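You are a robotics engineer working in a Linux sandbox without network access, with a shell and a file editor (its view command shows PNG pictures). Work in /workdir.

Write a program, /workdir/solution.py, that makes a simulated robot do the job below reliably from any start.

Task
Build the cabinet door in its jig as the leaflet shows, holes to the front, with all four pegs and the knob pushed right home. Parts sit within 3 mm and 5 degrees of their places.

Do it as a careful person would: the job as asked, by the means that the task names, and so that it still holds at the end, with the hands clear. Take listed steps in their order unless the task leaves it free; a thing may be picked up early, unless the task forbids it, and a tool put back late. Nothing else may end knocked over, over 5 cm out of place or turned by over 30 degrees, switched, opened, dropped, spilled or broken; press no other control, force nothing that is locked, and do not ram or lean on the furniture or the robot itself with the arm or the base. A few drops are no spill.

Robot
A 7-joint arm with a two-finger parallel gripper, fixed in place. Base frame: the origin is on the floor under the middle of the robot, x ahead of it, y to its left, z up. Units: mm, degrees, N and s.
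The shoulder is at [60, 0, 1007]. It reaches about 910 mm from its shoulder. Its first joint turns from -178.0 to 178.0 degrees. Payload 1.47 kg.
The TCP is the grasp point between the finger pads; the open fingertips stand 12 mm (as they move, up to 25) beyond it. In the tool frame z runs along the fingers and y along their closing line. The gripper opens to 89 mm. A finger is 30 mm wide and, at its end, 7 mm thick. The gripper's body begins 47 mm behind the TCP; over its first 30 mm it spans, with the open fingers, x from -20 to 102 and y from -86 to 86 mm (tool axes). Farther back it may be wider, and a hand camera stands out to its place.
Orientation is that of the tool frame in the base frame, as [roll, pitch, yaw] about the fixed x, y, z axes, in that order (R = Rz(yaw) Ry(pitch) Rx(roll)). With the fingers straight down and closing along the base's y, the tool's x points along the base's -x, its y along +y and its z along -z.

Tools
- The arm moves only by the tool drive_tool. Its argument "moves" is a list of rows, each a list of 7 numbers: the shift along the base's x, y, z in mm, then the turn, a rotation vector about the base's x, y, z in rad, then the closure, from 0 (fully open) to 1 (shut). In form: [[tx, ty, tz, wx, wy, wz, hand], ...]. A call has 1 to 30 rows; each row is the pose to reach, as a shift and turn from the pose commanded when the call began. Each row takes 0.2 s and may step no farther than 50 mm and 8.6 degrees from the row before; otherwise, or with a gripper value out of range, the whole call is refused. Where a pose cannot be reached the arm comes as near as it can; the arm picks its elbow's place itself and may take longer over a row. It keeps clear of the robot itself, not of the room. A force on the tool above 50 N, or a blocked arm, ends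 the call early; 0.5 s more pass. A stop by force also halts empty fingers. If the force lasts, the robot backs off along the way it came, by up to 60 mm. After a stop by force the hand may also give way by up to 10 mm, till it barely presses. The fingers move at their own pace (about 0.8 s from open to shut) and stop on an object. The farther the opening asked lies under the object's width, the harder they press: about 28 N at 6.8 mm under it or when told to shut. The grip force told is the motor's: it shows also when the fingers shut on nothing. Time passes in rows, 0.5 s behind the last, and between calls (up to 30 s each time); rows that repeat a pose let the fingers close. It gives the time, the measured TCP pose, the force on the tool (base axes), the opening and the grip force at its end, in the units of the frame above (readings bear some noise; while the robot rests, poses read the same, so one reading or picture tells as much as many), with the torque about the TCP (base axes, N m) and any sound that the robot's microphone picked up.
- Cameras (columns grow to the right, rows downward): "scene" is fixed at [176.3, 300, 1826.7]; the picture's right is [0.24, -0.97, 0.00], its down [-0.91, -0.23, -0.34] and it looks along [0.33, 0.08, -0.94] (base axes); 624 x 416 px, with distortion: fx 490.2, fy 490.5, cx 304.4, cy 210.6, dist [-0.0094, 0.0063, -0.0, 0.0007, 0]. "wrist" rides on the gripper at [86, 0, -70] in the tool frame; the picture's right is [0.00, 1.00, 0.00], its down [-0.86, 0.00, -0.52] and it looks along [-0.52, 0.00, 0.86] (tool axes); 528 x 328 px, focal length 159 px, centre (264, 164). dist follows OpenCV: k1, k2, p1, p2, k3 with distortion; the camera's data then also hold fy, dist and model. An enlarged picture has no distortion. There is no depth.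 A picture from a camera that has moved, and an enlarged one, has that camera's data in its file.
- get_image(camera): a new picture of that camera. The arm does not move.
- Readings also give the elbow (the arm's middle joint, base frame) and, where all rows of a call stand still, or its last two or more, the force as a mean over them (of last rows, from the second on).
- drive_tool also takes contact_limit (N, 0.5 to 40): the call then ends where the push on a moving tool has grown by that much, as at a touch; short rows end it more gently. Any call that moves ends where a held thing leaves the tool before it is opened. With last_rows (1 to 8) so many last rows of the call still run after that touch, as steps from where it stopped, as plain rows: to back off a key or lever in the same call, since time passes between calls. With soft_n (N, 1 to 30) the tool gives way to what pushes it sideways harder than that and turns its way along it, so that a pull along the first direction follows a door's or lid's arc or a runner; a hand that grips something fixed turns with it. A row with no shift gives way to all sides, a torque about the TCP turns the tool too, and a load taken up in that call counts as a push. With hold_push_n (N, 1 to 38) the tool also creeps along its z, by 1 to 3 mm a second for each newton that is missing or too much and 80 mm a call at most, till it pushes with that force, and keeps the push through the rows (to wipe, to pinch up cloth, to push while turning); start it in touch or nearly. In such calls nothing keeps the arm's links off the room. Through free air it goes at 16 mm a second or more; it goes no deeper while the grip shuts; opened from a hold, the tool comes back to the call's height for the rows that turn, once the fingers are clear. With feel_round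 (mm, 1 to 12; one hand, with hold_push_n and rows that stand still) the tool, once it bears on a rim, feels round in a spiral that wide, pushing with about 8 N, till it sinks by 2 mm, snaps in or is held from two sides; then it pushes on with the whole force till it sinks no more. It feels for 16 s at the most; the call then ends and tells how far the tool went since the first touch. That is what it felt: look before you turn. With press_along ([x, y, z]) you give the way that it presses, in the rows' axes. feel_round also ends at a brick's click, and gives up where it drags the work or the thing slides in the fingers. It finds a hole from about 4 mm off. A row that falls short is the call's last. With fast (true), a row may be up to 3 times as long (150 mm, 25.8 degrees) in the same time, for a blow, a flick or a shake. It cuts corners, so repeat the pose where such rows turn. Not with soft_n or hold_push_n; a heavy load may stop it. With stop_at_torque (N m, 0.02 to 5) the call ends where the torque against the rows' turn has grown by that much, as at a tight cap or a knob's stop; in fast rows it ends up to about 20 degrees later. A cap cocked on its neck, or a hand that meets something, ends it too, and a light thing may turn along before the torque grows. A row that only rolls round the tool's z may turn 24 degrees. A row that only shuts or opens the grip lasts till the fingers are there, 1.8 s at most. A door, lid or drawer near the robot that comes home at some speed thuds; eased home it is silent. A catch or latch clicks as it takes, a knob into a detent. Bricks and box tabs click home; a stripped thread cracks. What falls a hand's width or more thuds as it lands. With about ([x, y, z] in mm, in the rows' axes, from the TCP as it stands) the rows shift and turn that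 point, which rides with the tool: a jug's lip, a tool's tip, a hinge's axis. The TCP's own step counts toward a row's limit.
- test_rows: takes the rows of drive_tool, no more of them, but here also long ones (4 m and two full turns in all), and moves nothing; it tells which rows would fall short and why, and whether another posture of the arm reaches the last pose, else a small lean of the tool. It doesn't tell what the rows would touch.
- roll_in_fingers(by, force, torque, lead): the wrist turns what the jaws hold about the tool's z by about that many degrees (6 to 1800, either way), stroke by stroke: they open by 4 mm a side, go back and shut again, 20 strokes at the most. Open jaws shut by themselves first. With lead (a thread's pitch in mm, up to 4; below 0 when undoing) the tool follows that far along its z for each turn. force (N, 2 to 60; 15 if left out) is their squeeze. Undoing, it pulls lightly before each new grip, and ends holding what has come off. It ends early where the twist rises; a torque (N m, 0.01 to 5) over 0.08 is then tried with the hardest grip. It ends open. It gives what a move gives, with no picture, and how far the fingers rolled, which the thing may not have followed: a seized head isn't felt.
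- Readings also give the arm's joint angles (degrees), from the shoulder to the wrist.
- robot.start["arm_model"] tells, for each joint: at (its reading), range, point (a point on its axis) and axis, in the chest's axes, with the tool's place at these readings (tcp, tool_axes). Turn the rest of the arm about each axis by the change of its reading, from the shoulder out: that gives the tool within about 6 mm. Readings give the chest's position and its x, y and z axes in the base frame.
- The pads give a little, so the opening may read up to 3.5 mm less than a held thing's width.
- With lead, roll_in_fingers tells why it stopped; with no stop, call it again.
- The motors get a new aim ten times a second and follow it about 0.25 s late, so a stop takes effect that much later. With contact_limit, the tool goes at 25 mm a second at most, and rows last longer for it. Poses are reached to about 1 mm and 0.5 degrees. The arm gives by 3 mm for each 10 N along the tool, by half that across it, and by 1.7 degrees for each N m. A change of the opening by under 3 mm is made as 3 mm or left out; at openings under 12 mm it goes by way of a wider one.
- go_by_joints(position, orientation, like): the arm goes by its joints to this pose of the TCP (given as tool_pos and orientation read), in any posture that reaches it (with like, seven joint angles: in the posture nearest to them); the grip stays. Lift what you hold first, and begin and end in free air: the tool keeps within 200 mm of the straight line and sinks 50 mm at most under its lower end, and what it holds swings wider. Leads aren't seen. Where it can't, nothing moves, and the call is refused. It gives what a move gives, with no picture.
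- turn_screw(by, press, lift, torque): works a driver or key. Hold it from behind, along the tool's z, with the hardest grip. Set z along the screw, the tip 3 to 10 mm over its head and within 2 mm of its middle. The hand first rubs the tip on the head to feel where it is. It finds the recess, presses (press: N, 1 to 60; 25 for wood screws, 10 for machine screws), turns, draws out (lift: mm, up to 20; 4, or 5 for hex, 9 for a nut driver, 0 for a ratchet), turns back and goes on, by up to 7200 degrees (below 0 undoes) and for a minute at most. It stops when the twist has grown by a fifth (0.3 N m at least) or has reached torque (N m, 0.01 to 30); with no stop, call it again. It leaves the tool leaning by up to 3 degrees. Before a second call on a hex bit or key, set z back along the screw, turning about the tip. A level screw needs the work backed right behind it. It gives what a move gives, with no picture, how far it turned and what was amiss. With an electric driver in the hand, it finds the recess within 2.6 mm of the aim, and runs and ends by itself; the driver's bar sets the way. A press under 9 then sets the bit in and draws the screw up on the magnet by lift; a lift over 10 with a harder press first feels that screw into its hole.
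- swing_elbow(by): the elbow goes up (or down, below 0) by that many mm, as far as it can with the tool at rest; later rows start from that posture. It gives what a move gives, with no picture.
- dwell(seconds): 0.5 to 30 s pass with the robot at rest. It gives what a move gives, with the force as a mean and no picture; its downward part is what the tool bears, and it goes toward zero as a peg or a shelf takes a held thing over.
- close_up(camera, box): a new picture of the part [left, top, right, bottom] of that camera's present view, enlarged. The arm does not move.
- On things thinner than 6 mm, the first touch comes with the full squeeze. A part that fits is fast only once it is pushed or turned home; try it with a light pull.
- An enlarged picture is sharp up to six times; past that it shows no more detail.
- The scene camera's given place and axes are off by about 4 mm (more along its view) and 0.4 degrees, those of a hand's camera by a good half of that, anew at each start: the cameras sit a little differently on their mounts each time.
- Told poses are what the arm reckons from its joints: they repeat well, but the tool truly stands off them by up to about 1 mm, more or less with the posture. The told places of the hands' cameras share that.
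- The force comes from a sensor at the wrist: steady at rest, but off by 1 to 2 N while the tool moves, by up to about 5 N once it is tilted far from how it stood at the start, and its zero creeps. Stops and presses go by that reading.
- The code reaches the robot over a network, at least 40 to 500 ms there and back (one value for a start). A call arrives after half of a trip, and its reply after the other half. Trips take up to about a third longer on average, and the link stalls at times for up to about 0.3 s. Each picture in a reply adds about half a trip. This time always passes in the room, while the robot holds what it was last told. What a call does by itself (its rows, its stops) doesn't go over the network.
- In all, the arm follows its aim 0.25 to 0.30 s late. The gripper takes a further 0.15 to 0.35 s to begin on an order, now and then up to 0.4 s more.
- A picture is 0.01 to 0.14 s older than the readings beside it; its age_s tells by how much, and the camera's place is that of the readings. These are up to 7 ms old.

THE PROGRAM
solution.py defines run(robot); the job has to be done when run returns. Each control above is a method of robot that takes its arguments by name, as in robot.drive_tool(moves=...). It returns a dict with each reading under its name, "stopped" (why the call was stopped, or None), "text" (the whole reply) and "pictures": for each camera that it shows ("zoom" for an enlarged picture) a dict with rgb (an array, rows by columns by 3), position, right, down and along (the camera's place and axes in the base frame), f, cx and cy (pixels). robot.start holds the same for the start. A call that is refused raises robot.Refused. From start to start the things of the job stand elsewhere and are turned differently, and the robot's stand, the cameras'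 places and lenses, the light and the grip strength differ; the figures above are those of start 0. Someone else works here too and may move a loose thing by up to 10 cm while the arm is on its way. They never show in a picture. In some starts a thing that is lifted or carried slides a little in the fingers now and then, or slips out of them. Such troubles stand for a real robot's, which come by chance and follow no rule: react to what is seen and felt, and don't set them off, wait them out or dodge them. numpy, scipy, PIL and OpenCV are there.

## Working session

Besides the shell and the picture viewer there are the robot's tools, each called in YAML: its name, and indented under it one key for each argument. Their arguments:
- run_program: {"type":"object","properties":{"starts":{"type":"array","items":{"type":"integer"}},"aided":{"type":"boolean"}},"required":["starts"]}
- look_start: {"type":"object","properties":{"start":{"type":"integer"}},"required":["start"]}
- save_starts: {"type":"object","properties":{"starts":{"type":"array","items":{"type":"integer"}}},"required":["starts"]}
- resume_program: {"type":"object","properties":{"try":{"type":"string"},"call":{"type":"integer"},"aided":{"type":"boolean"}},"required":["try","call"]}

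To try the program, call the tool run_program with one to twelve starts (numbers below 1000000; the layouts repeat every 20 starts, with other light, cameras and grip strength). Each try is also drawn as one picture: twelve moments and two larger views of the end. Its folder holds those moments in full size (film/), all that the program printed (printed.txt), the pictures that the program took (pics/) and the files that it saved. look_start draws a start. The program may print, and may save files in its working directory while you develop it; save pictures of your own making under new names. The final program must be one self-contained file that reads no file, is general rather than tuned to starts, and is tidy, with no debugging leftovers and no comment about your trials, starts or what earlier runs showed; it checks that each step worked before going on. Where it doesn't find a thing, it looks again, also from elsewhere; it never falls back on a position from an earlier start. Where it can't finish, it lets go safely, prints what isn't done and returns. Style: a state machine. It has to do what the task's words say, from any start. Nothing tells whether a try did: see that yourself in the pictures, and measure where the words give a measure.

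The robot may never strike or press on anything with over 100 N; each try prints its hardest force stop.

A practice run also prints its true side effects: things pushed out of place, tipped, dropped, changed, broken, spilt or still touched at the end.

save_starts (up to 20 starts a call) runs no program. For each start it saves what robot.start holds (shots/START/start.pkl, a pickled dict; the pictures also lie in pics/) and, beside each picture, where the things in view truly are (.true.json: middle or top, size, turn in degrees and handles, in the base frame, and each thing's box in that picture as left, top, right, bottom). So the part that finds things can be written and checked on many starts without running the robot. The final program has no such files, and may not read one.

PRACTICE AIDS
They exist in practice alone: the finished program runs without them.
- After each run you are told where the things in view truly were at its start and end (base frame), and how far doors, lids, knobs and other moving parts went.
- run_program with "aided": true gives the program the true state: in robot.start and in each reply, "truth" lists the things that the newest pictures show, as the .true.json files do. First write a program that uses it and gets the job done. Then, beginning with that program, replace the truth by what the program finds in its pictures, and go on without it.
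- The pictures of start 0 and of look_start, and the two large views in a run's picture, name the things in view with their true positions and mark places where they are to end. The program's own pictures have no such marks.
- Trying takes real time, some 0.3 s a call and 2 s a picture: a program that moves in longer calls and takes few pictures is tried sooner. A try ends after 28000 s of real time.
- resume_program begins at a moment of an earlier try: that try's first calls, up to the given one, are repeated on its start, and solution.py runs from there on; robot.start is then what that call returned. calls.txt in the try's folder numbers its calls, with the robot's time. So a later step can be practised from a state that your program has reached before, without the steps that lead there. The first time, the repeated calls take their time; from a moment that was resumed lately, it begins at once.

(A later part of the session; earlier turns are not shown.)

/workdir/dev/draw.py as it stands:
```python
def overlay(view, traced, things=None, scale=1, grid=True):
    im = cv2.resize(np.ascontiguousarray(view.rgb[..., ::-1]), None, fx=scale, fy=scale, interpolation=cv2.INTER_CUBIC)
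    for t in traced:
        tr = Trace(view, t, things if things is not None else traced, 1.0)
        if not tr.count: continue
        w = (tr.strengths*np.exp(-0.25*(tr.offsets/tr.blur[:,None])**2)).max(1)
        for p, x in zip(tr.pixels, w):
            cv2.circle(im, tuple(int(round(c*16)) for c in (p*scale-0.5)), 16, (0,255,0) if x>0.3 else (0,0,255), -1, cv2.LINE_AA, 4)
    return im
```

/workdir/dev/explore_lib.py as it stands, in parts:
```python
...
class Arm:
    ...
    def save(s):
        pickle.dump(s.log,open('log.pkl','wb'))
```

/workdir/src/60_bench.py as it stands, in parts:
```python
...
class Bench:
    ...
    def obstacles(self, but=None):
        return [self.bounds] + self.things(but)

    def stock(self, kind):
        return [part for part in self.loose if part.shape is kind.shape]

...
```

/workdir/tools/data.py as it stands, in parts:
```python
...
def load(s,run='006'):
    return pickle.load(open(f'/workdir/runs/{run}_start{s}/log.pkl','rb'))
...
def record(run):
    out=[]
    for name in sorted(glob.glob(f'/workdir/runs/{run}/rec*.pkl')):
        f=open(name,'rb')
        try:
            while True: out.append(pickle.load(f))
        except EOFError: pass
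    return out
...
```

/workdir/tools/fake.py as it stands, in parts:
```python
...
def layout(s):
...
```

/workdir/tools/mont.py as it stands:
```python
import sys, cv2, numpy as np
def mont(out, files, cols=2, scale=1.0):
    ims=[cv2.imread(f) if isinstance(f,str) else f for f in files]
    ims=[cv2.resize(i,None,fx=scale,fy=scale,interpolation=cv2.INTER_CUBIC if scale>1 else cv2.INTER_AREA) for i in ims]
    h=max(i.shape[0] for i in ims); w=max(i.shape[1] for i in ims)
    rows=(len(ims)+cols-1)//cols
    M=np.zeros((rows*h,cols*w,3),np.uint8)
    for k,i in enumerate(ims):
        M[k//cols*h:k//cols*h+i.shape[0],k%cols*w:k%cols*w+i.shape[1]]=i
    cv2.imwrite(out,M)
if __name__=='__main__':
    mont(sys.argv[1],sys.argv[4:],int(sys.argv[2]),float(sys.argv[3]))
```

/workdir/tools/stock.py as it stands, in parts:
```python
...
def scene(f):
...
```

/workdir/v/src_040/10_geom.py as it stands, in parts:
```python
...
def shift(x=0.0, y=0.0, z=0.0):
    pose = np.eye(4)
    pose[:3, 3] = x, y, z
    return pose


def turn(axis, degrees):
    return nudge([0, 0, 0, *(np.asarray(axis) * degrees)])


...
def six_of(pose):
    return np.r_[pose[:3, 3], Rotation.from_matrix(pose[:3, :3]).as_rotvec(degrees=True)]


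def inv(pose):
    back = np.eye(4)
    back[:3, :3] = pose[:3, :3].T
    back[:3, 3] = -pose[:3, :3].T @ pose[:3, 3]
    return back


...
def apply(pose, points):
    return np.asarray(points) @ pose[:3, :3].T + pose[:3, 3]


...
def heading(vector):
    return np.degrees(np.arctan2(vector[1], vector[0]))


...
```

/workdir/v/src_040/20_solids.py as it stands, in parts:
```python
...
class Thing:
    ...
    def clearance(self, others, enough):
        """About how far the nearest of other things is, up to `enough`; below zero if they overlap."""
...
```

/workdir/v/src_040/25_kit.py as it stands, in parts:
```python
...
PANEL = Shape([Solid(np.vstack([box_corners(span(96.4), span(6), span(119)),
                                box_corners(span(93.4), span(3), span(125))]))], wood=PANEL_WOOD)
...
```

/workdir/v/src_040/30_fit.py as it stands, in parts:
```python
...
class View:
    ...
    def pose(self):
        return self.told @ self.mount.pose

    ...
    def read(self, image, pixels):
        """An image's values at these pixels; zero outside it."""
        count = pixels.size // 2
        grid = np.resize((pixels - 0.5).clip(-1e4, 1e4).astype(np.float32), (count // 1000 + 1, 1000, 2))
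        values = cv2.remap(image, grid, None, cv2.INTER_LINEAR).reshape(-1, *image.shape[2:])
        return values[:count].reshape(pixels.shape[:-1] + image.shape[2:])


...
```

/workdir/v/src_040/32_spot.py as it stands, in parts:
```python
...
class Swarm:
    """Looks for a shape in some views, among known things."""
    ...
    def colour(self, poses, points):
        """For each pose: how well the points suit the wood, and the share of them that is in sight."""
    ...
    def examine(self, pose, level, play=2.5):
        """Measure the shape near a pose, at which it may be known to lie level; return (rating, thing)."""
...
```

```bash
cd /workdir && cat src/10_geom.py; sed -n 60,151p src/20_solids.py; cat dev/fpanel.py dev/flat.py; cat tools/ed.py
```

```text
"""Build the cabinet door in its jig: hinge stile, rails, panels, knob stile, pegs, knob.

Each thing on the bench is a known shape whose pose is found by colour and measured by its edges in the pictures.
`Planner` chooses a grip and a place for the next part; `Builder`, a state machine, carries that out and checks it.
"""

import contextlib
import copy
import functools
import itertools
import time
from dataclasses import dataclass, replace

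import cv2
import numpy as np
from scipy import linalg, ndimage
from scipy.spatial import ConvexHull
from scipy.spatial.transform import Rotation


# ---------------------------------------------------------------------------
# Poses: 4 x 4 matrices, in mm; angles in degrees
# ---------------------------------------------------------------------------

X, Y, Z = np.eye(3)


def shift(x=0.0, y=0.0, z=0.0):
    pose = np.eye(4)
    pose[:3, 3] = x, y, z
    return pose


def turn(axis, degrees):
    return nudge([0, 0, 0, *(np.asarray(axis) * degrees)])


def nudge(six):
    """The pose of a shift (first three) and a rotation vector (last three)."""
    pose = shift(*six[:3])
    pose[:3, :3] = cv2.Rodrigues(np.radians(np.array(six[3:], float)))[0]
    return pose


def six_of(pose):
    return np.r_[pose[:3, 3], Rotation.from_matrix(pose[:3, :3]).as_rotvec(degrees=True)]


def inv(pose):
    back = np.eye(4)
    back[:3, :3] = pose[:3, :3].T
    back[:3, 3] = -pose[:3, :3].T @ pose[:3, 3]
    return back


def turned_like(pose):
    return shift(*-pose[:3, 3]) @ pose


def apply(pose, points):
    return np.asarray(points) @ pose[:3, :3].T + pose[:3, 3]


def frame(x, y, z, origin):
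    pose = shift(*origin)
    pose[:3, :3] = Rotation.from_matrix(np.column_stack([x, y, z])).as_matrix()
    return pose


def unit(vector):
    return vector / np.maximum(np.linalg.norm(vector, axis=-1, keepdims=True), 1e-9)


def heading(vector):
    return np.degrees(np.arctan2(vector[1], vector[0]))


def apart(a, b):
    """How far two poses are from each other, in mm and in degrees."""
    six = six_of(inv(a) @ b)
    return np.linalg.norm(six[:3]), np.linalg.norm(six[3:])




def ring(radius, y, count=24):
    angles = np.arange(count) * 2 * np.pi / count
    return np.column_stack([radius * np.cos(angles), np.full(count, y), radius * np.sin(angles)])


def spread_along(edges, counts):
    """So many points on each edge, and the edge's direction at each."""
    edge = np.repeat(np.arange(len(edges)), counts)
    share = (np.arange(len(edge)) - (np.cumsum(counts) - counts)[edge] + 0.5) / counts[edge]
    runs = edges[edge, 1] - edges[edge, 0]
    return edges[edge, 0] + share[:, None] * runs, unit(runs)


class Shape:
    """Solids, lines on their faces such as the rims of holes, and pockets in which other things may sit."""

    def __init__(self, solids, lines=(), wood=None, pockets=()):
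        self.solids, self.lines, self.wood, self.pockets = solids, lines, wood, pockets
        self.edges = np.concatenate([solid.edges for solid in solids] + list(lines))
        self.sides = np.concatenate([solid.sides for solid in solids] + [0 * line for line in lines])
        self.crease = np.sum(self.sides[:, 0] * self.sides[:, 1], axis=1) < 0.94
        self.lengths = np.linalg.norm(self.edges[:, 1] - self.edges[:, 0], axis=1)
        self.corners = np.unique(self.edges.reshape(-1, 3), axis=0)
        self.low, self.high = self.corners.min(axis=0), self.corners.max(axis=0)
        self.radius = np.linalg.norm(self.corners, axis=1).max()
        self.levers = np.radians(np.linalg.norm((self.high - self.low) * (1 - np.eye(3)), axis=1) / 2)  # mm a degree
        counts = (self.lengths / max(4, self.radius / 50)).astype(int)
        self.skin = np.vstack([self.corners, spread_along(self.edges, counts)[0],
                               *(solid.edges.mean(axis=(0, 1)) for solid in solids if not pockets)])

    def marks(self, spacing, eye):
        """Points on the edges that face an eye, and the edges' directions there."""
        facing = np.einsum('esk,ek->es', self.sides, eye - self.edges[:, 0]) >= 0
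        shown = np.where(self.crease, facing.any(axis=1), facing[:, 0] != facing[:, 1])
        edges = self.edges[shown]
        lengths = np.linalg.norm(np.cross(edges[:, 1] - edges[:, 0], unit(edges.mean(axis=1) - eye)), axis=1)
        return spread_along(edges, np.maximum(1, np.round((lengths / spacing) ** 0.8)).astype(int))

    def distance(self, points, enough):
        """About how far the nearest of some points lies outside, up to `enough`."""
        near = points[np.all((points > self.low - enough) & (points < self.high + enough), axis=1)]
        if not len(near):
            return enough
        distances = np.min([solid.distance(near) for solid in self.solids], axis=0)
        for pocket in self.pockets:
            distances = np.maximum(distances, -pocket.distance(near).clip(0))
        return min(enough, distances.min())


class Thing:
    """A shape at a pose."""

    def __init__(self, shape, pose):
        self.shape, self.pose = shape, pose

    @property
    def place(self):
        return self.pose[:3, 3]

    @property
    def corners(self):
        return apply(self.pose, self.shape.corners)

    def entry(self, eye, points):
        back = inv(self.pose)
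        eye, points = apply(back, eye), apply(back, points)
        near = np.linalg.norm(np.cross(unit(points - eye), eye), axis=1) < self.shape.radius + 5
        shares = np.ones(len(points))
        if near.any():
            shares[near] = np.min([solid.entry(eye, points[near]) for solid in self.shape.solids], axis=0)
        return shares

    def clearance(self, others, enough):
        """About how far the nearest of other things is, up to `enough`; below zero if they overlap."""
        for other in others:
            distance = np.linalg.norm(other.place - self.place)
            if enough > -3 and distance < self.shape.radius + other.shape.radius + enough:
                relative = inv(self.pose) @ other.pose
                enough = self.shape.distance(apply(relative, other.shape.skin), enough)
                enough = other.shape.distance(apply(inv(relative), self.shape.skin), enough)
        return enough


def joined(things, pose):
    """Several things as one, with its origin at a pose."""
    members = [(inv(pose) @ thing.pose, thing.shape) for thing in things]
    solids = [Solid(apply(at, solid.edges.reshape(-1, 3))) for at, shape in members for solid in shape.solids]
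    return Thing(Shape(solids, [apply(at, line) for at, shape in members for line in shape.lines]), pose)


# ======================= dev: own releases of the panels on the way =======================
_F = {'rng': None, 'left': PANEL_DROPS}
_carry = Builder.carry
@functools.wraps(_carry)
def carry(self):
    arm = self.arm
    if _F['rng'] is None:
        _F['rng'] = np.random.default_rng(int(np.asarray(arm.robot.start['pictures']['scene']['rgb']).sum()) % 100000)
        _F['first'] = 4 if PANEL_DROPS > 1 else int(_F['rng'].choice([4, 5]))
    rng = _F['rng']
    if arm.held.shape is PANEL and _F['left'] and self.steps.index(self.step) >= _F['first']:
        _F['left'] -= 1
        rows = []
        real = arm.aim
        def follow(poses, limit=None):
            rows.extend(poses); arm.aim = poses[-1]; return True
        def nocall(*a, **k): raise StopIteration
        arm.follow, arm.call = follow, nocall
        try: self.go(self.plan.berth.porch @ inv(arm.in_hand))
        except StopIteration: pass
        finally: del arm.follow, arm.call
        arm.aim = real
        rows = rows[:26]; rows += [rows[-1]] * 3
        n = int(rng.integers(1, len(rows) - 3)) if rng.random() < 0.7 else len(rows) - 3
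        arm.held = None
        moves = [[*(pose - arm.aim)[:3, 3].tolist(), *np.radians(six_of(pose @ inv(arm.aim))[3:]).tolist(), 1.0 if k < n else 0.86] for k, pose in enumerate(rows)]
        arm.closure = 0.86
        arm._arrive(arm.call('drive_tool', moves=moves[:30]), rows[:30][-1])
        log('** own release of', self.step.name, 'at', apply(inv(_J()), rows[min(n + 1, len(rows) - 1)][:3, 3]).round(), n, len(rows))
        arm.set_gap(0)
        raise Slip('own release')
    return _carry(self)
Builder.carry = carry
_choose = Builder.choose
@functools.wraps(_choose)
def choose(self):
    return None if (PANEL_DROPS > 1 and not _F['left']) or self.steps[6].part else _choose(self)
Builder.choose = choose
# ======================= dev: let each stile fall flat by an own release; stop after the knob stile =======================
_F = {'rng': None, 'todo': {0, 6}}
_carry = Builder.carry
@functools.wraps(_carry)
def carry(self):
    arm = self.arm
    if _F['rng'] is None:
        _F['rng'] = np.random.default_rng(int(np.asarray(arm.robot.start['pictures']['scene']['rgb']).sum()) % 100000)
    rng = _F['rng']; k = self.steps.index(self.step)
    if k in _F['todo']:
        _F['todo'].remove(k)
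        J = self.bench.jig.pose; part = arm.held
        roll = rng.choice([-1, 1]); y = rng.uniform(-105, -75)
        goal = J @ shift(rng.uniform(-20, 20), y + 10 * roll, (95 if k == 0 or roll > 0 else 260)) @ turn(Z, rng.uniform(-4, 4)) @ turn(X, roll * (35 if k == 0 or roll > 0 else 15))
        self.go(goal @ inv(arm.in_hand))
        log('** own release of', self.step.name, 'at', apply(inv(_J()), part.place).round(), roll)
        arm.held = None
        arm.set_gap(60); arm.set_gap(0)
        raise Slip('own release')
    return _carry(self)
Builder.carry = carry
_choose = Builder.choose
@functools.wraps(_choose)
def choose(self):
    return None if self.steps[6].part else _choose(self)
Builder.choose = choose
def sub(f,a,b,n=1):
    f='/workdir/'+f
    s=open(f).read(); assert a in s,(f,a); open(f,'w').write(s.replace(a,b) if n==0 else s.replace(a,b,n))
```

```bash
cd /workdir && cat src/32_spot.py; cat tools/stock.py; sh tools/st.sh 043_start350 | cut -c1-170 | tail -45
```

```text
# ---------------------------------------------------------------------------
# Searching: where a shape lies, by a swarm of guesses that climb to what the views show
# ---------------------------------------------------------------------------

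BEARINGS = 12
LEEWAYS = (4, 2, 1)     # pixels by which an edge may be missed, from the first guesses to the last
CHANCE = np.random.default_rng(0)


def patch(pose, x, y):
    """A level area on which things may lie."""
    return Thing(Shape([box(x, y, [-300, 0])]), pose)


def resting(shape, pose):
    """The pose raised or lowered till the shape lies on the plane z = 0."""
    return shift(z=-apply(pose, shape.corners)[:, 2].min()) @ pose


def nudges(shifts, turns):
    poses = np.tile(np.eye(4), (len(turns), 1, 1))
    poses[:, :3, 3], poses[:, :3, :3] = shifts, Rotation.from_rotvec(turns, degrees=True).as_matrix()
    return poses


@functools.lru_cache(maxsize=36)
def edge_maps(view, leeway):
    """For each of some bearings: how clear, in percent, an edge of that bearing runs within `leeway` pixels."""
    slopes = np.stack(np.gradient(view.image, axis=(1, 0)), axis=-1)
    xx, xy, yy = (cv2.GaussianBlur(np.sum(slopes[..., a] * slopes[..., b], axis=2), (0, 0), 0.8)
                  for a, b in ((0, 0), (0, 1), (1, 1)))
    contrast = np.sqrt(np.hypot(xx - yy, 2 * xy)) / view.grain
    clear = np.clip(np.log(contrast / 2.5 + 1e-6) / 1.5, 0, 1) * (contrast >= 1.1 * cv2.blur(contrast, (5, 5)))
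    twice = np.arctan2(-2 * xy, yy - xx)
    disc = cv2.getStructuringElement(cv2.MORPH_ELLIPSE, (2 * leeway + 1,) * 2)
    maps = [clear * np.cos(twice - 2 * np.pi * k / BEARINGS).clip(0) ** 4 for k in range(BEARINGS)]
    return np.uint8([100 * cv2.GaussianBlur(cv2.dilate(one, disc), (0, 0), 0.9 * leeway) + 0.5 for one in maps])


class Evidence:
    """A view, made ready to be asked about many points at once."""

    def __init__(self, view, wood, things):
        self.view, self.likeness = view, view.likeness(wood)
        cells = np.stack(np.meshgrid(*(np.arange(1.5, size + 2, 3) for size in view.size)), axis=-1)
        rays = np.dstack([(cells - view.centre) / view.focal, np.ones(cells.shape[:2])]).reshape(-1, 3)
        ends = apply(view.pose, 2000 * rays)
        depths = 2000 * np.min([thing.entry(view.pose[:3, 3], ends) for thing in [*things, view.hand]], axis=0)
        depths = np.kron(depths.reshape(cells.shape[:2]), np.ones((3, 3)))
        self.depths = np.pad(depths[3:view.size[1] - 3, 3:view.size[0] - 3], 3) * (1 - view.veil)

    def locate(self, points):
        """The cells of points (x, y, z first, in the camera's axes), and whether no known thing hides them."""
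        depths = np.maximum(points[2], 1)
        cells = tuple((points[k] / depths * self.view.focal[k] + self.view.centre[k])
                      .clip(0, self.view.size[k] - 1).astype(int) for k in (1, 0))
        return cells, depths < self.depths[cells]


class Swarm:
    """Looks for a shape in some views, among known things."""

    def __init__(self, views, shape, things):
        self.views, self.shape, self.things = views, shape, things
        self.evidence = [Evidence(view, shape.wood, things) for view in views]
        odds = np.cumsum(shape.lengths ** 0.6 * np.minimum(1, 8 * shape.lengths / shape.radius) * shape.crease)
        edge = np.searchsorted(odds, np.linspace(0.005, 0.995, 80) * odds[-1])
        self.marks, self.ways = spread_along(shape.edges, np.bincount(edge, minlength=len(odds)))
        self.sides = shape.sides[edge]
        inner = (self.marks - 2.5 * unit(self.sides.sum(axis=1)))[self.sides.any(axis=(1, 2))]
        self.inner = np.vstack([inner[::2], inner[1::6] / 2])

    def colour(self, poses, points):
        """For each pose: how well the points suit the wood, and the share of them that is in sight."""
        like = seen = 0
        for evidence in self.evidence:
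            cells, shown = evidence.locate(self._local(evidence, poses, points, 1))
            like, seen = like + evidence.likeness[cells] * shown, seen + shown
        unseen = 0.02 * len(points) * (len(self.views) - 0.9)
        return np.array([(like.sum(axis=1) / (seen.sum(axis=1) + unseen)) ** 2, np.mean(seen > 0, axis=1)])

    def outline(self, poses, leeway):
        """For each pose: the share of the shape's edges that are found."""
        found = seen = 0
        for evidence in self.evidence:
            eyes = np.einsum('nij,ni->nj', poses[:, :3, :3], evidence.view.pose[:3, 3] - poses[:, :3, 3])
            facing = [eyes @ side.T >= np.sum(side * self.marks, axis=1) for side in self.sides.transpose(1, 0, 2)]
            points, ways = (self._local(evidence, poses, *some) for some in ((self.marks, 1), (self.ways, 0)))
            cells, shown = evidence.locate(points * (1 - 3 / np.maximum(points[2], 5)))
            shown &= facing[0] | facing[1]
            runs = ways[:2] * points[2] - points[:2] * ways[2]
            bearings = np.round(np.arctan2(runs[1], runs[0]) * BEARINGS / np.pi).astype(int) % BEARINGS
            found += np.sum(edge_maps(evidence.view, leeway)[(bearings, *cells)] * shown, axis=1, dtype=float)
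            seen += shown.sum(axis=1)
        return found / 100 / (seen + 3 * len(self.evidence))

    @staticmethod
    def _local(evidence, poses, points, weight):
        relative = np.float32(inv(evidence.view.pose) @ poses)[:, :3].transpose(1, 0, 2)
        return relative @ np.float32(np.column_stack([points, np.full(len(points), weight)]).T)

    def rate(self, poses, leeway):
        return self.colour(poses, self.inner).prod(axis=0) * (0.05 * leeway + self.outline(poses, leeway))

    def scatter(self, rests, area, height=0.0):
        """Guesses on an area in these rests; with a height, also guesses above it and in any attitude."""
        count = 30000
        rests = np.array([resting(self.shape, rest) for rest in rests])
        which = CHANCE.integers(len(rests), size=10 * count)
        places = CHANCE.uniform(area.shape.low, area.shape.high, (len(which), 3))
        places[:, 2] = rests[which, 2, 3] + CHANCE.exponential(height, len(which)) * (CHANCE.random(len(which)) < 0.7)
        places = apply(area.pose, places)
        odds = np.concatenate([self.colour(nudges(some, 0 * some), np.zeros((1, 3)))[0] ** 3 + 1e-9
                               for some in np.array_split(places, 10)])
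        chosen = CHANCE.choice(len(places), count, p=odds / odds.sum())
        tumbles = CHANCE.normal(size=(count, 3)) * CHANCE.choice([0, 20, 90], (count, 1)) * bool(height)
        yaws = nudges(-rests[which[chosen], :3, 3], np.outer(CHANCE.uniform(0, 360, count), Z))
        return nudges(places[chosen], tumbles) @ yaws @ rests[which[chosen]]

    def _distinct(self, poses, scores, count, distance):
        """The best poses that put the shape's corners so far apart."""
        moments = np.einsum('nij,j,nkj->nik', poses[:, :3, :3], self.shape.high - self.shape.low, poses[:, :3, :3])
        middle = (self.shape.corners.mean(axis=0) + self.inner.mean(axis=0)) / 2
        traits = np.hstack([poses[:, :3, 3] + poses[:, :3, :3] @ middle, moments.reshape(-1, 9) / 3])
        kept, order = [], np.argsort(-scores)
        while len(order) and len(kept) < count:
            kept.append(order[0])
            order = order[np.linalg.norm(traits[order] - traits[order[0]], axis=1) > distance]
        return poses[kept]

    def climb(self, poses, free, normal=Z):
        """The best poses near these guesses, the best first; unless `free`, they move only in a plane."""
        odds = np.concatenate([self.colour(some, self.inner).prod(axis=0) for some in np.array_split(poses, 10)])
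        poses = poses[np.argsort(-odds)[:3000]]
        scores = self.rate(poses, LEEWAYS[0])
        for leeway, count in zip(LEEWAYS, (80, 36, 16)):
            stride = leeway * np.sqrt(self.shape.radius) / 7
            poses = self._distinct(poses, scores, count, 3 + 1.5 * stride)
            for _ in range(14):
                steps = stride * CHANCE.normal(size=(len(poses), 12, 6)) * CHANCE.random((len(poses), 12, 6)) ** 2
                steps[:, 0] = 0
                steps[..., 3:] /= self.shape.levers
                steps = np.einsum('nij,nksj->nksi', poses[:, :3, :3], steps.reshape(len(poses), 12, 2, 3))
                bound = steps[:, 8 * free:]
                bound[:] = bound * [[1], [0]] - bound @ np.outer(normal, normal)
                brood = np.repeat(poses, 12, axis=0)
                moves = nudges(*steps.reshape(-1, 2, 3).transpose(1, 0, 2))
                brood[:, :3, :3], brood[:, :3, 3] = moves[:, :3, :3] @ brood[:, :3, :3], (brood + moves)[:, :3, 3]
                scores = self.rate(brood, leeway).reshape(-1, 12)
                poses, scores = brood[12 * np.arange(len(poses)) + scores.argmax(axis=1)], scores.max(axis=1)
        return list(self._distinct(poses, scores, 10, 5))

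    def examine(self, pose, level, play=2.5):
        """Measure the shape near a pose, at which it may be known to lie level; return (rating, thing)."""
        thing = Thing(self.shape, pose)
        unsure = doubt(2, 2 / self.shape.levers)
        if level:
            unsure = doubt([play, play, 0.7], np.array([50, 50, 200]) / self.shape.radius, inv(turned_like(pose)))
        support = measure(self.views, [thing], self.things, {thing: unsure}, 5).support
        overlap = thing.clearance(self.things, 0)
        sunk = min(Thing(self.shape, shift(z=-drop) @ thing.pose).clearance(self.things, 0) for drop in (6, 12))
        borne = overlap > -3 and sunk < overlap - 0.5
        return borne * support * self.colour(thing.pose[None], self.inner)[0, 0], thing


# stock.py grab RUN... : save the first tours after troubles;  stock.py FILE... : find the parts in them, against the truth
import sys,re,os
exec(open('/workdir/tools/data.py').read())
TN={'hinge stile':HINGE_STILE,'knob stile':KNOB_STILE,'end rail':END_RAIL,'middle rail':MIDDLE_RAIL,'door panel':PANEL,'square peg':PEG,'wooden knob':KNOB}
def grab(run):
    L=open(f'/workdir/runs/{run}/log.txt').read().splitlines(); tours=[]; n=0; want=0
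    for l in L:
        if m:=re.match(r'   #(\d+)',l): n=int(m[1])
        if l.startswith('== grasp'): want=1
        if l.startswith('== look_around'): a=n; name=l[15:].split(' cpu')[0]
        if ' stock ' in l and want:
            want=0; tours.append((a,n+4,name,[np.array(eval(x)) for x in re.findall(r'array\((\[.*?\])\)',l)]))
    if not tours: return
    R=record(run); m=[t for c in R[1:30] for t in c[2].get('truth') or [] if t['name']=='middle rail'][0]; Y_=turn(Z,round(m['yaw']/45)*45)
    J=shift(*(np.array(m['centre'])-apply(Y_,[-245,-60,89])))@Y_
    grey=[c[2]['pictures']['zoom'] for c in R[1:40] if c[0]=='close_up'][7]
    for a,b,name,mounts in tours:
        last=None; pics=[]; truth={}
        for k,(c,args,r) in enumerate(R[1:b+1]):
            if c!='close_up': last=r
            elif k>=a:
                pics.append((args['camera'],r['pictures']['zoom'],last['tool_pos'],last['orientation'],last['finger_gap']))
                for t in r.get('truth') or []:
                    if t['name'] in TN: truth[(t['name'],*np.round(np.array(t['centre'])/4))]=t
        pickle.dump(dict(J=J,grey=grey,pics=pics,step=name,mounts=mounts,truth=list(truth.values())),open(f'/workdir/data/stock_{run}_{a}.pkl','wb'))
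def scene(f):
    d=pickle.load(open(f,'rb')); J=d['J']; steps=leaflet(); b=Bench(Thing(JIG,J),steps)
    b.fixtures.update({RAIL_RACK:Thing(RAIL_RACK,J@shift(-245,-60)),PANEL_RACK:Thing(PANEL_RACK,J@shift(260,-10)),TRAY:Thing(TRAY,J@shift(290,-140))})
    for st in steps:
        if st.name==d['step']: break
        st.part=Thing(st.kind.shape,J@st.seat)
    M={'wrist':Mount(False),'scene':Mount(True)}
    for m,six in zip(M.values(),d['mounts']): m.pose=nudge(six)
    View(d['grey'],M['wrist']).learn_grey(); views=[]; own={}
    for cam,p,pos,ori,gap in d['pics']:
        T=shift(*pos); T[:3,:3]=Rotation.from_euler('xyz',ori,degrees=True).as_matrix()
        views.append(View(p,own.setdefault(tuple(pos),copy.copy(M[cam])) if cam=='wrist' else M[cam],hand_at(T,gap)))
    W=[v for v in views if not v.mount.sees_arm]; A=[v for v in views if v.mount.sees_arm]
    b.find_fixtures(W); A[0].learn_grey(); measure(A,b.things(),b.things(),{A[0].mount:doubt([3,3,6],.35)},22)
    loose=[t for t in d['truth'] if not any(p.shape is TN[t['name']] and np.linalg.norm(p.place-t['centre'])<9 for p in b.door)]
    return b,views,loose,st
def test(f):
    b,views,loose,st=scene(f); t0=time.time(); b.take_stock(views,None); J=b.jig.pose; out=[]
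    near=lambda p,t:p.shape is TN[t['name']] and np.linalg.norm(p.place-t['centre'])<5
    out+=['MISSED %s %s t%d'%(t['name'],apply(inv(J),t['centre']).round(),t['tilt']) for t in loose if not any(near(p,t) for p in b.loose) and (TN[t['name']] is st.kind.shape or TN[t['name']] not in (PEG,KNOB))]
    out+=['FALSE %s %s'%([k for k in TN if TN[k] is p.shape][0],six_of(inv(J)@p.pose).round()) for p in b.loose if not any(near(p,t) for t in loose)]
    print(os.path.basename(f)[6:-4],st.name,'%.0fs'%(time.time()-t0),re.sub(' +',' ','; '.join(out)) or 'ok',flush=True)
if __name__=='__main__':
    if sys.argv[1]=='grab':
        for r in sys.argv[2:]: grab(r)
    else:
        for f in sys.argv[1:]: test(f)
--- 043_start350
!! TROUBLE there is no free way
 TRUE door panel [253. 27.4 68.] y0 t90
 found END_RAIL 0.48 [-245. 20. 89. 0. -0. -180.] err [0.2 0.9 0.4]
 found END_RAIL 0.29 [-245. -140. 89. 0. -0. 0.] err [-0.1 0.5 0.4]
 found MIDDLE_RAIL 0.40 [-245. -60. 89. 0. 0. -180.] err [0.1 0.7 0.3]
 found PANEL 0.40 [260. -45. 69. -0. 0. -0.] err [0.8 -0.3 1.]
 found PANEL 0.39 [260. 25. 69. -0. 0. -0.] err [0.9 -0.2 1.3]
 found KNOB_STILE 0.72 [-16. -163. 22. -0. 0. -2.] err [-0.3 0.2 0.5]
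 found HINGE_STILE 0.65 [7. -66. 22. 0. 0. 0.] err [0.4 0.1 0.4]
 found PEG 0.53 [189. -141. 26. 1. 0. -180.] err [0.8 -0.2 -0.]
 found PEG 0.51 [262. -141. 26. 0. -0. -9.] err [1. -0.5 -0.2]
 found PEG 0.49 [225. -138. 26. 0. 0. -4.] err [0. -0.4 -0.1]
 found PEG 0.49 [331. -144. 26. 0. -1. -1.] err [0.4 -0.8 -0.1]
 found KNOB 0.36 [444. -146. 11. -21. 9. 29.] err [0.5 -0.2 -0.3]
!! TROUBLE the part has left the fingers
 found PANEL 0.48 [-157. -36. 62. 85. -37. -136.] err [-0.1 0.3 -0.2]
 found KNOB 0.38 [444. -146. 11. -21. 10. 29.] err [0.5 -0.2 -0.3]
 TRUE door panel [259.4 25.3 69.] y0 t90
!! TROUBLE the part has left the fingers
 TRUE door panel [277.2 83.3 21.] y-13 t15
 found PANEL 0.48 [278. 83. 20. 75. -11. -9.] err [0.8 -0.5 -0.6]
 found KNOB 0.32 [444. -145. 11. -8. -34. 35.] err [0.3 -0. -0.3]
 found PEG 0.36 [262. -141. 25. -0. 1. -9.] err [0.9 -0.5 -0.5]
 found PEG 0.36 [189. -141. 25. 0. -0. -0.] err [0.7 -0.2 -0.6]
== grasp left panel cpu 112 grip w6 c27 gap 42 [0.6 -0.07 -0.8] perch
== drag right panel cpu 130 
 M032 confirm False 0/ 0/ 0/ 0 0/ 0/ PANEL at [340.6 146.7 21.2] d [0. 0. 0.] [0. 0. 0.] ERR [31.4 30.3 18.2]
 M033 stock 6  MISSING ['PANEL']
 found KNOB 0.37 [444. -146. 11. -13. -20. 34.] err [0.6 -0.2 -0.3]
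 M034 stock 5  MISSING ['PANEL', 'PEG']
 found KNOB 0.31 [444. -145. 10. -44. 125. -4.] err [0.5 -0.1 -0.6]
 found PEG 0.39 [262. -141. 26. 8. 91. -7.] err [0.8 -0.4 -0.5]
 found PEG 0.37 [225. -138. 26. 1. 1. -4.] err [0.1 -0.2 -0.3]
 M035 stock 6  MISSING ['PANEL']
 found PEG 0.52 [189. -141. 26. -1. -0. -180.] err [0.7 -0.2 -0.2]
 found KNOB 0.37 [444. -145. 11. -17. -5. 32.] err [0.7 -0.1 -0.4]
 M036 stock 4  MISSING ['PANEL', 'PEG', 'KNOB']
 found PEG 0.36 [189. -141. 26. 1. -0. -0.] err [0.7 -0.2 -0.5]
 M037 stock 5  MISSING ['PANEL', 'KNOB']
 found PEG 0.44 [262. -141. 26. 0. 1. -9.] err [0.9 -0.4 -0.2]
== give_up right panel cpu 270 
== let_go right panel cpu 270 
```

```bash
cd /workdir && export OMP_NUM_THREADS=1 && cp -r src v/src_043 && python3 tools/stock.py grab 043_start350 && ls data/stock_043* && cat > /tmp/s1.py <<'E'
import sys
f=sys.argv[1]; __name__='x'
exec(open('/workdir/tools/stock.py').read())
b,views,loose,st=scene(f); J=b.jig.pose
t=[t for t in loose if t['name']=='door panel'][0]; print(t['centre'],t['yaw'],t['tilt'])
P=shift(*t['centre'])@turn(Z,t['yaw'])@turn(X,90)
sw=Swarm(views,PANEL,b.obstacles())
for q in (0,90):
    p=P@turn(Y,q); r,th=sw.examine(p,True); print(q,r,six_of(inv(J)@th.pose).round(),th.clearance(sw.things,0),sw.colour(th.pose[None],sw.inner).ravel(),apply(inv(J),th.corners)[:,1].max())
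d=pickle.load(open(f,'rb'))
from PIL import Image
ims=[Image.fromarray(np.uint8(p[1]['rgb'])).resize((400,260)) for p in d['pics']]
W=Image.new('RGB',(1600,260*((len(ims)+3)//4)))
for i,im in enumerate(ims): W.paste(im,(400*(i%4),260*(i//4)))
W.save('/tmp/s1.jpg')
E
python3 /tmp/s1.py $(ls data/stock_043* | sed -n 3p)
```

```text
data/stock_043_start350_150.pkl
data/stock_043_start350_184.pkl
data/stock_043_start350_277.pklTraceback (most recent call last):
  File "/tmp/s1.py", line 4, in <module>
    b,views,loose,st=scene(f); J=b.jig.pose
                     ~~~~~^^^
  File "<string>", line 27, in scene
_pickle.UnpicklingError: could not find MARK
```

```bash
cd /workdir && export OMP_NUM_THREADS=1 && sed -i 's/^f=sys.argv/FF=sys.argv/; s/scene(f)/scene(FF)/; s/open(f,/open(FF,/' /tmp/s1.py && python3 /tmp/s1.py data/stock_043_start350_277.pkl
```

```text
[701.0, -260.0, 743.0] -100.0 0
0 0.0 [310. 116.   3.  90.  -8.  -8.] -5.81281282673177 [0.82 0.76] 185.17712702562665
90 0.0 [307. 114.   3.  73.  63.  63.] -5.2784605740548045 [0.25 0.96] 170.27846057405486
```

View /tmp/s1.jpg

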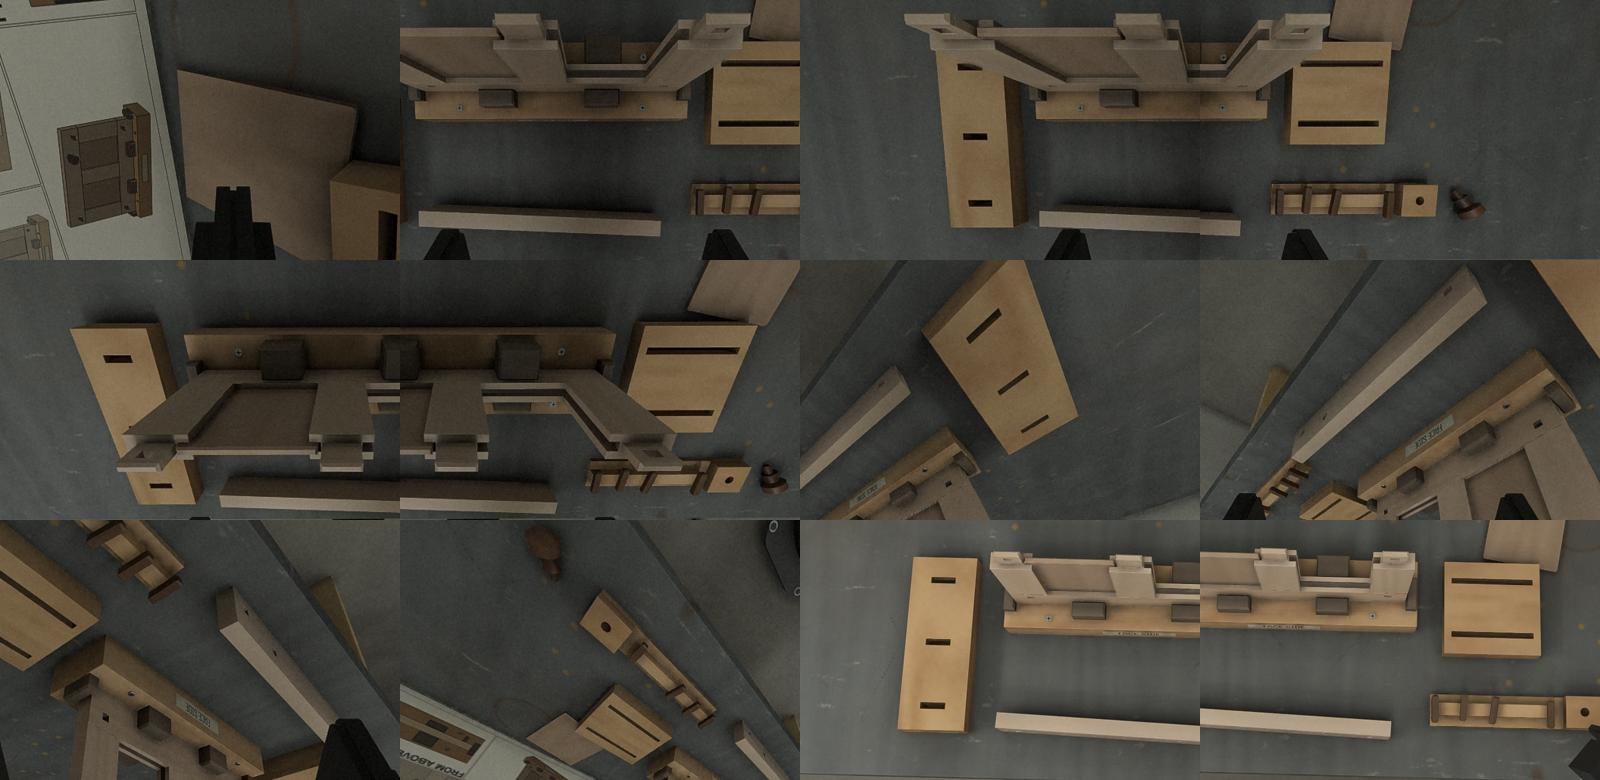

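```bash
cd /workdir && export OMP_NUM_THREADS=1 && cat > /tmp/s2.py <<'E'
__name__='x'
exec(open('/workdir/tools/fake.py').read())
names=set()
for s in range(20):
    J,parts=layout(s)
    T=json.load(open(glob.glob(f'/workdir/shots/{s}/pics/*scene*.true.json')[0])); T=T if isinstance(T,list) else T.get('things',T)
    o=[(t['name'],apply(inv(J),t.get('centre') or t.get('top')).round().tolist(),t.get('size'),round(t['yaw']-heading(J[:3,0])) if 'yaw' in t else None,t.get('tilt')) for t in T if t['name'] not in ('hinge stile','end rail','middle rail','door panel','square peg','wooden knob')]
    print(s,apply(inv(J),[0,0,740]).round()[:2],o)
E
python3 /tmp/s2.py | cut -c1-220; cat tools/fallen.py | head -30
```

```text
0 [  -0. -685.] [('knob stile', [-33.0, -166.0, 22.0], [300.0, 45.0, 19.0], -3, 90)]
1 [-150. -585.] [('knob stile', [11.0, -170.0, 22.0], [300.0, 45.0, 19.0], -1, 90)]
2 [ -50. -535.] [('knob stile', [-19.0, -148.0, 22.0], [300.0, 45.0, 19.0], -1, 90)]
3 [-100. -585.] [('knob stile', [-10.0, -151.0, 22.0], [300.0, 45.0, 19.0], 0, 90)]
4 [-150. -635.] [('knob stile', [-0.0, -162.0, 22.0], [300.0, 45.0, 19.0], 1, 90)]
5 [ -50. -535.] [('knob stile', [5.0, -160.0, 22.0], [300.0, 45.0, 19.0], 1, 90)]
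6 [  -0. -535.] [('knob stile', [-10.0, -161.0, 22.0], [300.0, 45.0, 19.0], -13, 90)]
7 [ -50. -585.] [('knob stile', [6.0, -137.0, 22.0], [300.0, 45.0, 19.0], 3, 90)]
8 [ -50. -585.] [('knob stile', [-20.0, -162.0, 22.0], [300.0, 45.0, 19.0], 3, 90)]
9 [-100. -585.] [('knob stile', [13.0, -141.0, 22.0], [300.0, 45.0, 19.0], 0, 90)]
10 [  50. -585.] [('knob stile', [-15.0, -163.0, 22.0], [300.0, 45.0, 19.0], -2, 90)]
11 [-100. -534.] [('knob stile', [-35.0, -168.0, 22.0], [300.0, 45.0, 19.0], 2, 90)]
12 [-150. -685.] [('knob stile', [2.0, -183.0, 22.0], [300.0, 45.0, 19.0], -3, 90)]
13 [   0. -585.] [('knob stile', [-7.0, -184.0, 22.0], [300.0, 45.0, 19.0], -5, 90)]
14 [-150. -685.] [('knob stile', [9.0, -150.0, 22.0], [300.0, 45.0, 19.0], 3, 90)]
15 [-100. -534.] [('knob stile', [-5.0, -174.0, 22.0], [300.0, 45.0, 19.0], 2, 90)]
16 [  -0. -685.] [('knob stile', [-20.0, -186.0, 22.0], [300.0, 45.0, 19.0], -2, 90)]
17 [  -0. -685.] [('knob stile', [10.0, -148.0, 22.0], [300.0, 45.0, 19.0], -7, 90)]
18 [   0. -635.] [('knob stile', [29.0, -180.0, 22.0], [300.0, 45.0, 19.0], -5, 90)]
19 [ -50. -585.] [('knob stile', [-14.0, -185.0, 22.0], [300.0, 45.0, 19.0], -4, 90)]
# dry runs of the planner with a fallen panel
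import sys
args=sys.argv[1:]; __name__='x'
exec(open('/workdir/tools/fake.py').read())
CASES=[(0,[150,-119,17,72,-88,-70],(-33,-168,-4)),(1,[-60,-38,57,0,-175,42],(11,-171,-1)),(1,[-106,-59,42,108,22,102],(11,-171,-1)),
(2,[-40,-98,29,-1,-152,-96],(-19,-148,-1)),(3,[114,-105,30,2,-151,-94],(-9,-151,0)),(3,[40,-85,23,50,-81,-49],(-9,-151,0)),
(5,[-76,-69,37,125,0,0],(5,-161,2)),(7,[194,-65,32,101,-39,-60],(6,-138,3)),(10,[9,-86,23,88,-52,-85],(-15,-163,-2)),
(12,[235,76,23,29,119,93],(3,-183,-3)),(12,[28,-56,48,127,-1,127],(3,-183,-3)),(18,[-60,-101,25,73,0,-5],(28,-180,-5)),
(7,six_of(shift(65,-85,27)@turn(X,60)@turn(Y,90)),(6,-138,3)),(3,six_of(shift(-64,-108,32)@turn(X,63)),(-9,-147,0)),(10,[36,-98,3,90,0,0],(-15,-173,-2)),
(3,[-148,-37,72,2,-151,33],(-11,-151,0)),(2,[-80,-73,36,-56,2,-2],(-19,-147,-1)),(7,[151,-75,26,89,-55,-89],(6,-137,3)),(7,[155,-35,59,-11,-109,35],(6,-137,3)),(1,[-70,-40,62,-9,0,0],(11,-171,-1)),(2,[-66,-39,56,152,0,0],(-19,-147,-1))]
def setup(k,s=None):
    s0,six,(x,y,yaw)=CASES[k]; s=s0 if s is None else s
    b=Dry(s); J=b.bench.jig.pose; bench=b.bench
    for st in b.steps[:5]:
        part=bench.stock(st.kind)[0]; bench.loose.remove(part); part.pose=J@st.seat; st.part=part; st.done=True
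    st=b.steps[5]; part=bench.stock(st.kind)[0]; part.pose=J@nudge(np.array(six,float))
    bench.stock(b.steps[6].kind)[0].pose=J@shift(x,y,22.5)@turn(Z,yaw)
    b.stand_at(TOURS[0][0][0]); return b,st,part,J,s
def one(k,s=None):
    b,st,part,J,s=setup(k,s); t=time.time()
    def choose():
        if st.part or len(b.out)>6: return None
        return Builder.choose(b)
    def drag():
        p=b.plan; b.out.append('DRAG %s tool %s'%(((p.berth.pose()-p.start)[:3,3]@J[:3,:3]).round(),(inv(J)@p.pick)[:3,2].round(1))); b.arm.drive(p.hover); p.part.pose=p.berth.pose(); return choose
    b.choose=b.find_jig=choose; b.drag=drag; b.run()
    print(k,s,'%.0fs'%(time.time()-t),'OK' if st.part else 'FAIL','y%.0f'%b.r.low,' | '.join(b.out),flush=True)
for a in args: one(*map(int,a.split(',')))
```

```bash
cd /workdir && export OMP_NUM_THREADS=1 && cat > /tmp/s3.py <<'E'
__name__='x'
exec(open('/workdir/tools/data.py').read())
for run in ('043_start350','043_start351','043_start346','043_start349','038_start311','038_start312','038_start314'):
    try: R=record(run)
    except Exception as e: print(run,e); continue
    m=[t for c in R[1:30] for t in c[2].get('truth') or [] if t['name']=='middle rail'][0]; Y_=turn(Z,round(m['yaw']/45)*45)
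    J=shift(*(np.array(m['centre'])-apply(Y_,[-245,-60,89])))@Y_
    o={t['name']:(apply(inv(J),t.get('centre') or t.get('top')).round().tolist(),t.get('size'),round(t['yaw']-heading(J[:3,0])),t.get('tilt')) for c in R[1:] for t in c[2].get('truth') or [] if t['name'] not in ('hinge stile','knob stile','end rail','middle rail','door panel','square peg','wooden knob')}
    print(run,o)
E
python3 /tmp/s3.py
```

```text
043_start350 {'leaflet': ([410.0, 285.0, 133.0], [420.0, 193.0, 265.0], -2, 0)}
043_start351 {'leaflet': ([338.0, 278.0, 133.0], [420.0, 193.0, 265.0], -17, 0)}
043_start346 {'leaflet': ([254.0, 320.0, 133.0], [420.0, 193.0, 265.0], -7, 0)}
043_start349 {'leaflet': ([393.0, 303.0, 133.0], [420.0, 193.0, 265.0], -14, 0)}
038_start311 {'leaflet': ([338.0, 278.0, 133.0], [420.0, 193.0, 265.0], -17, 0)}
038_start312 {'leaflet': ([333.0, 333.0, 133.0], [420.0, 193.0, 265.0], -7, 0)}
038_start314 {'leaflet': ([381.0, 253.0, 133.0], [420.0, 193.0, 265.0], 0, 0)}
```

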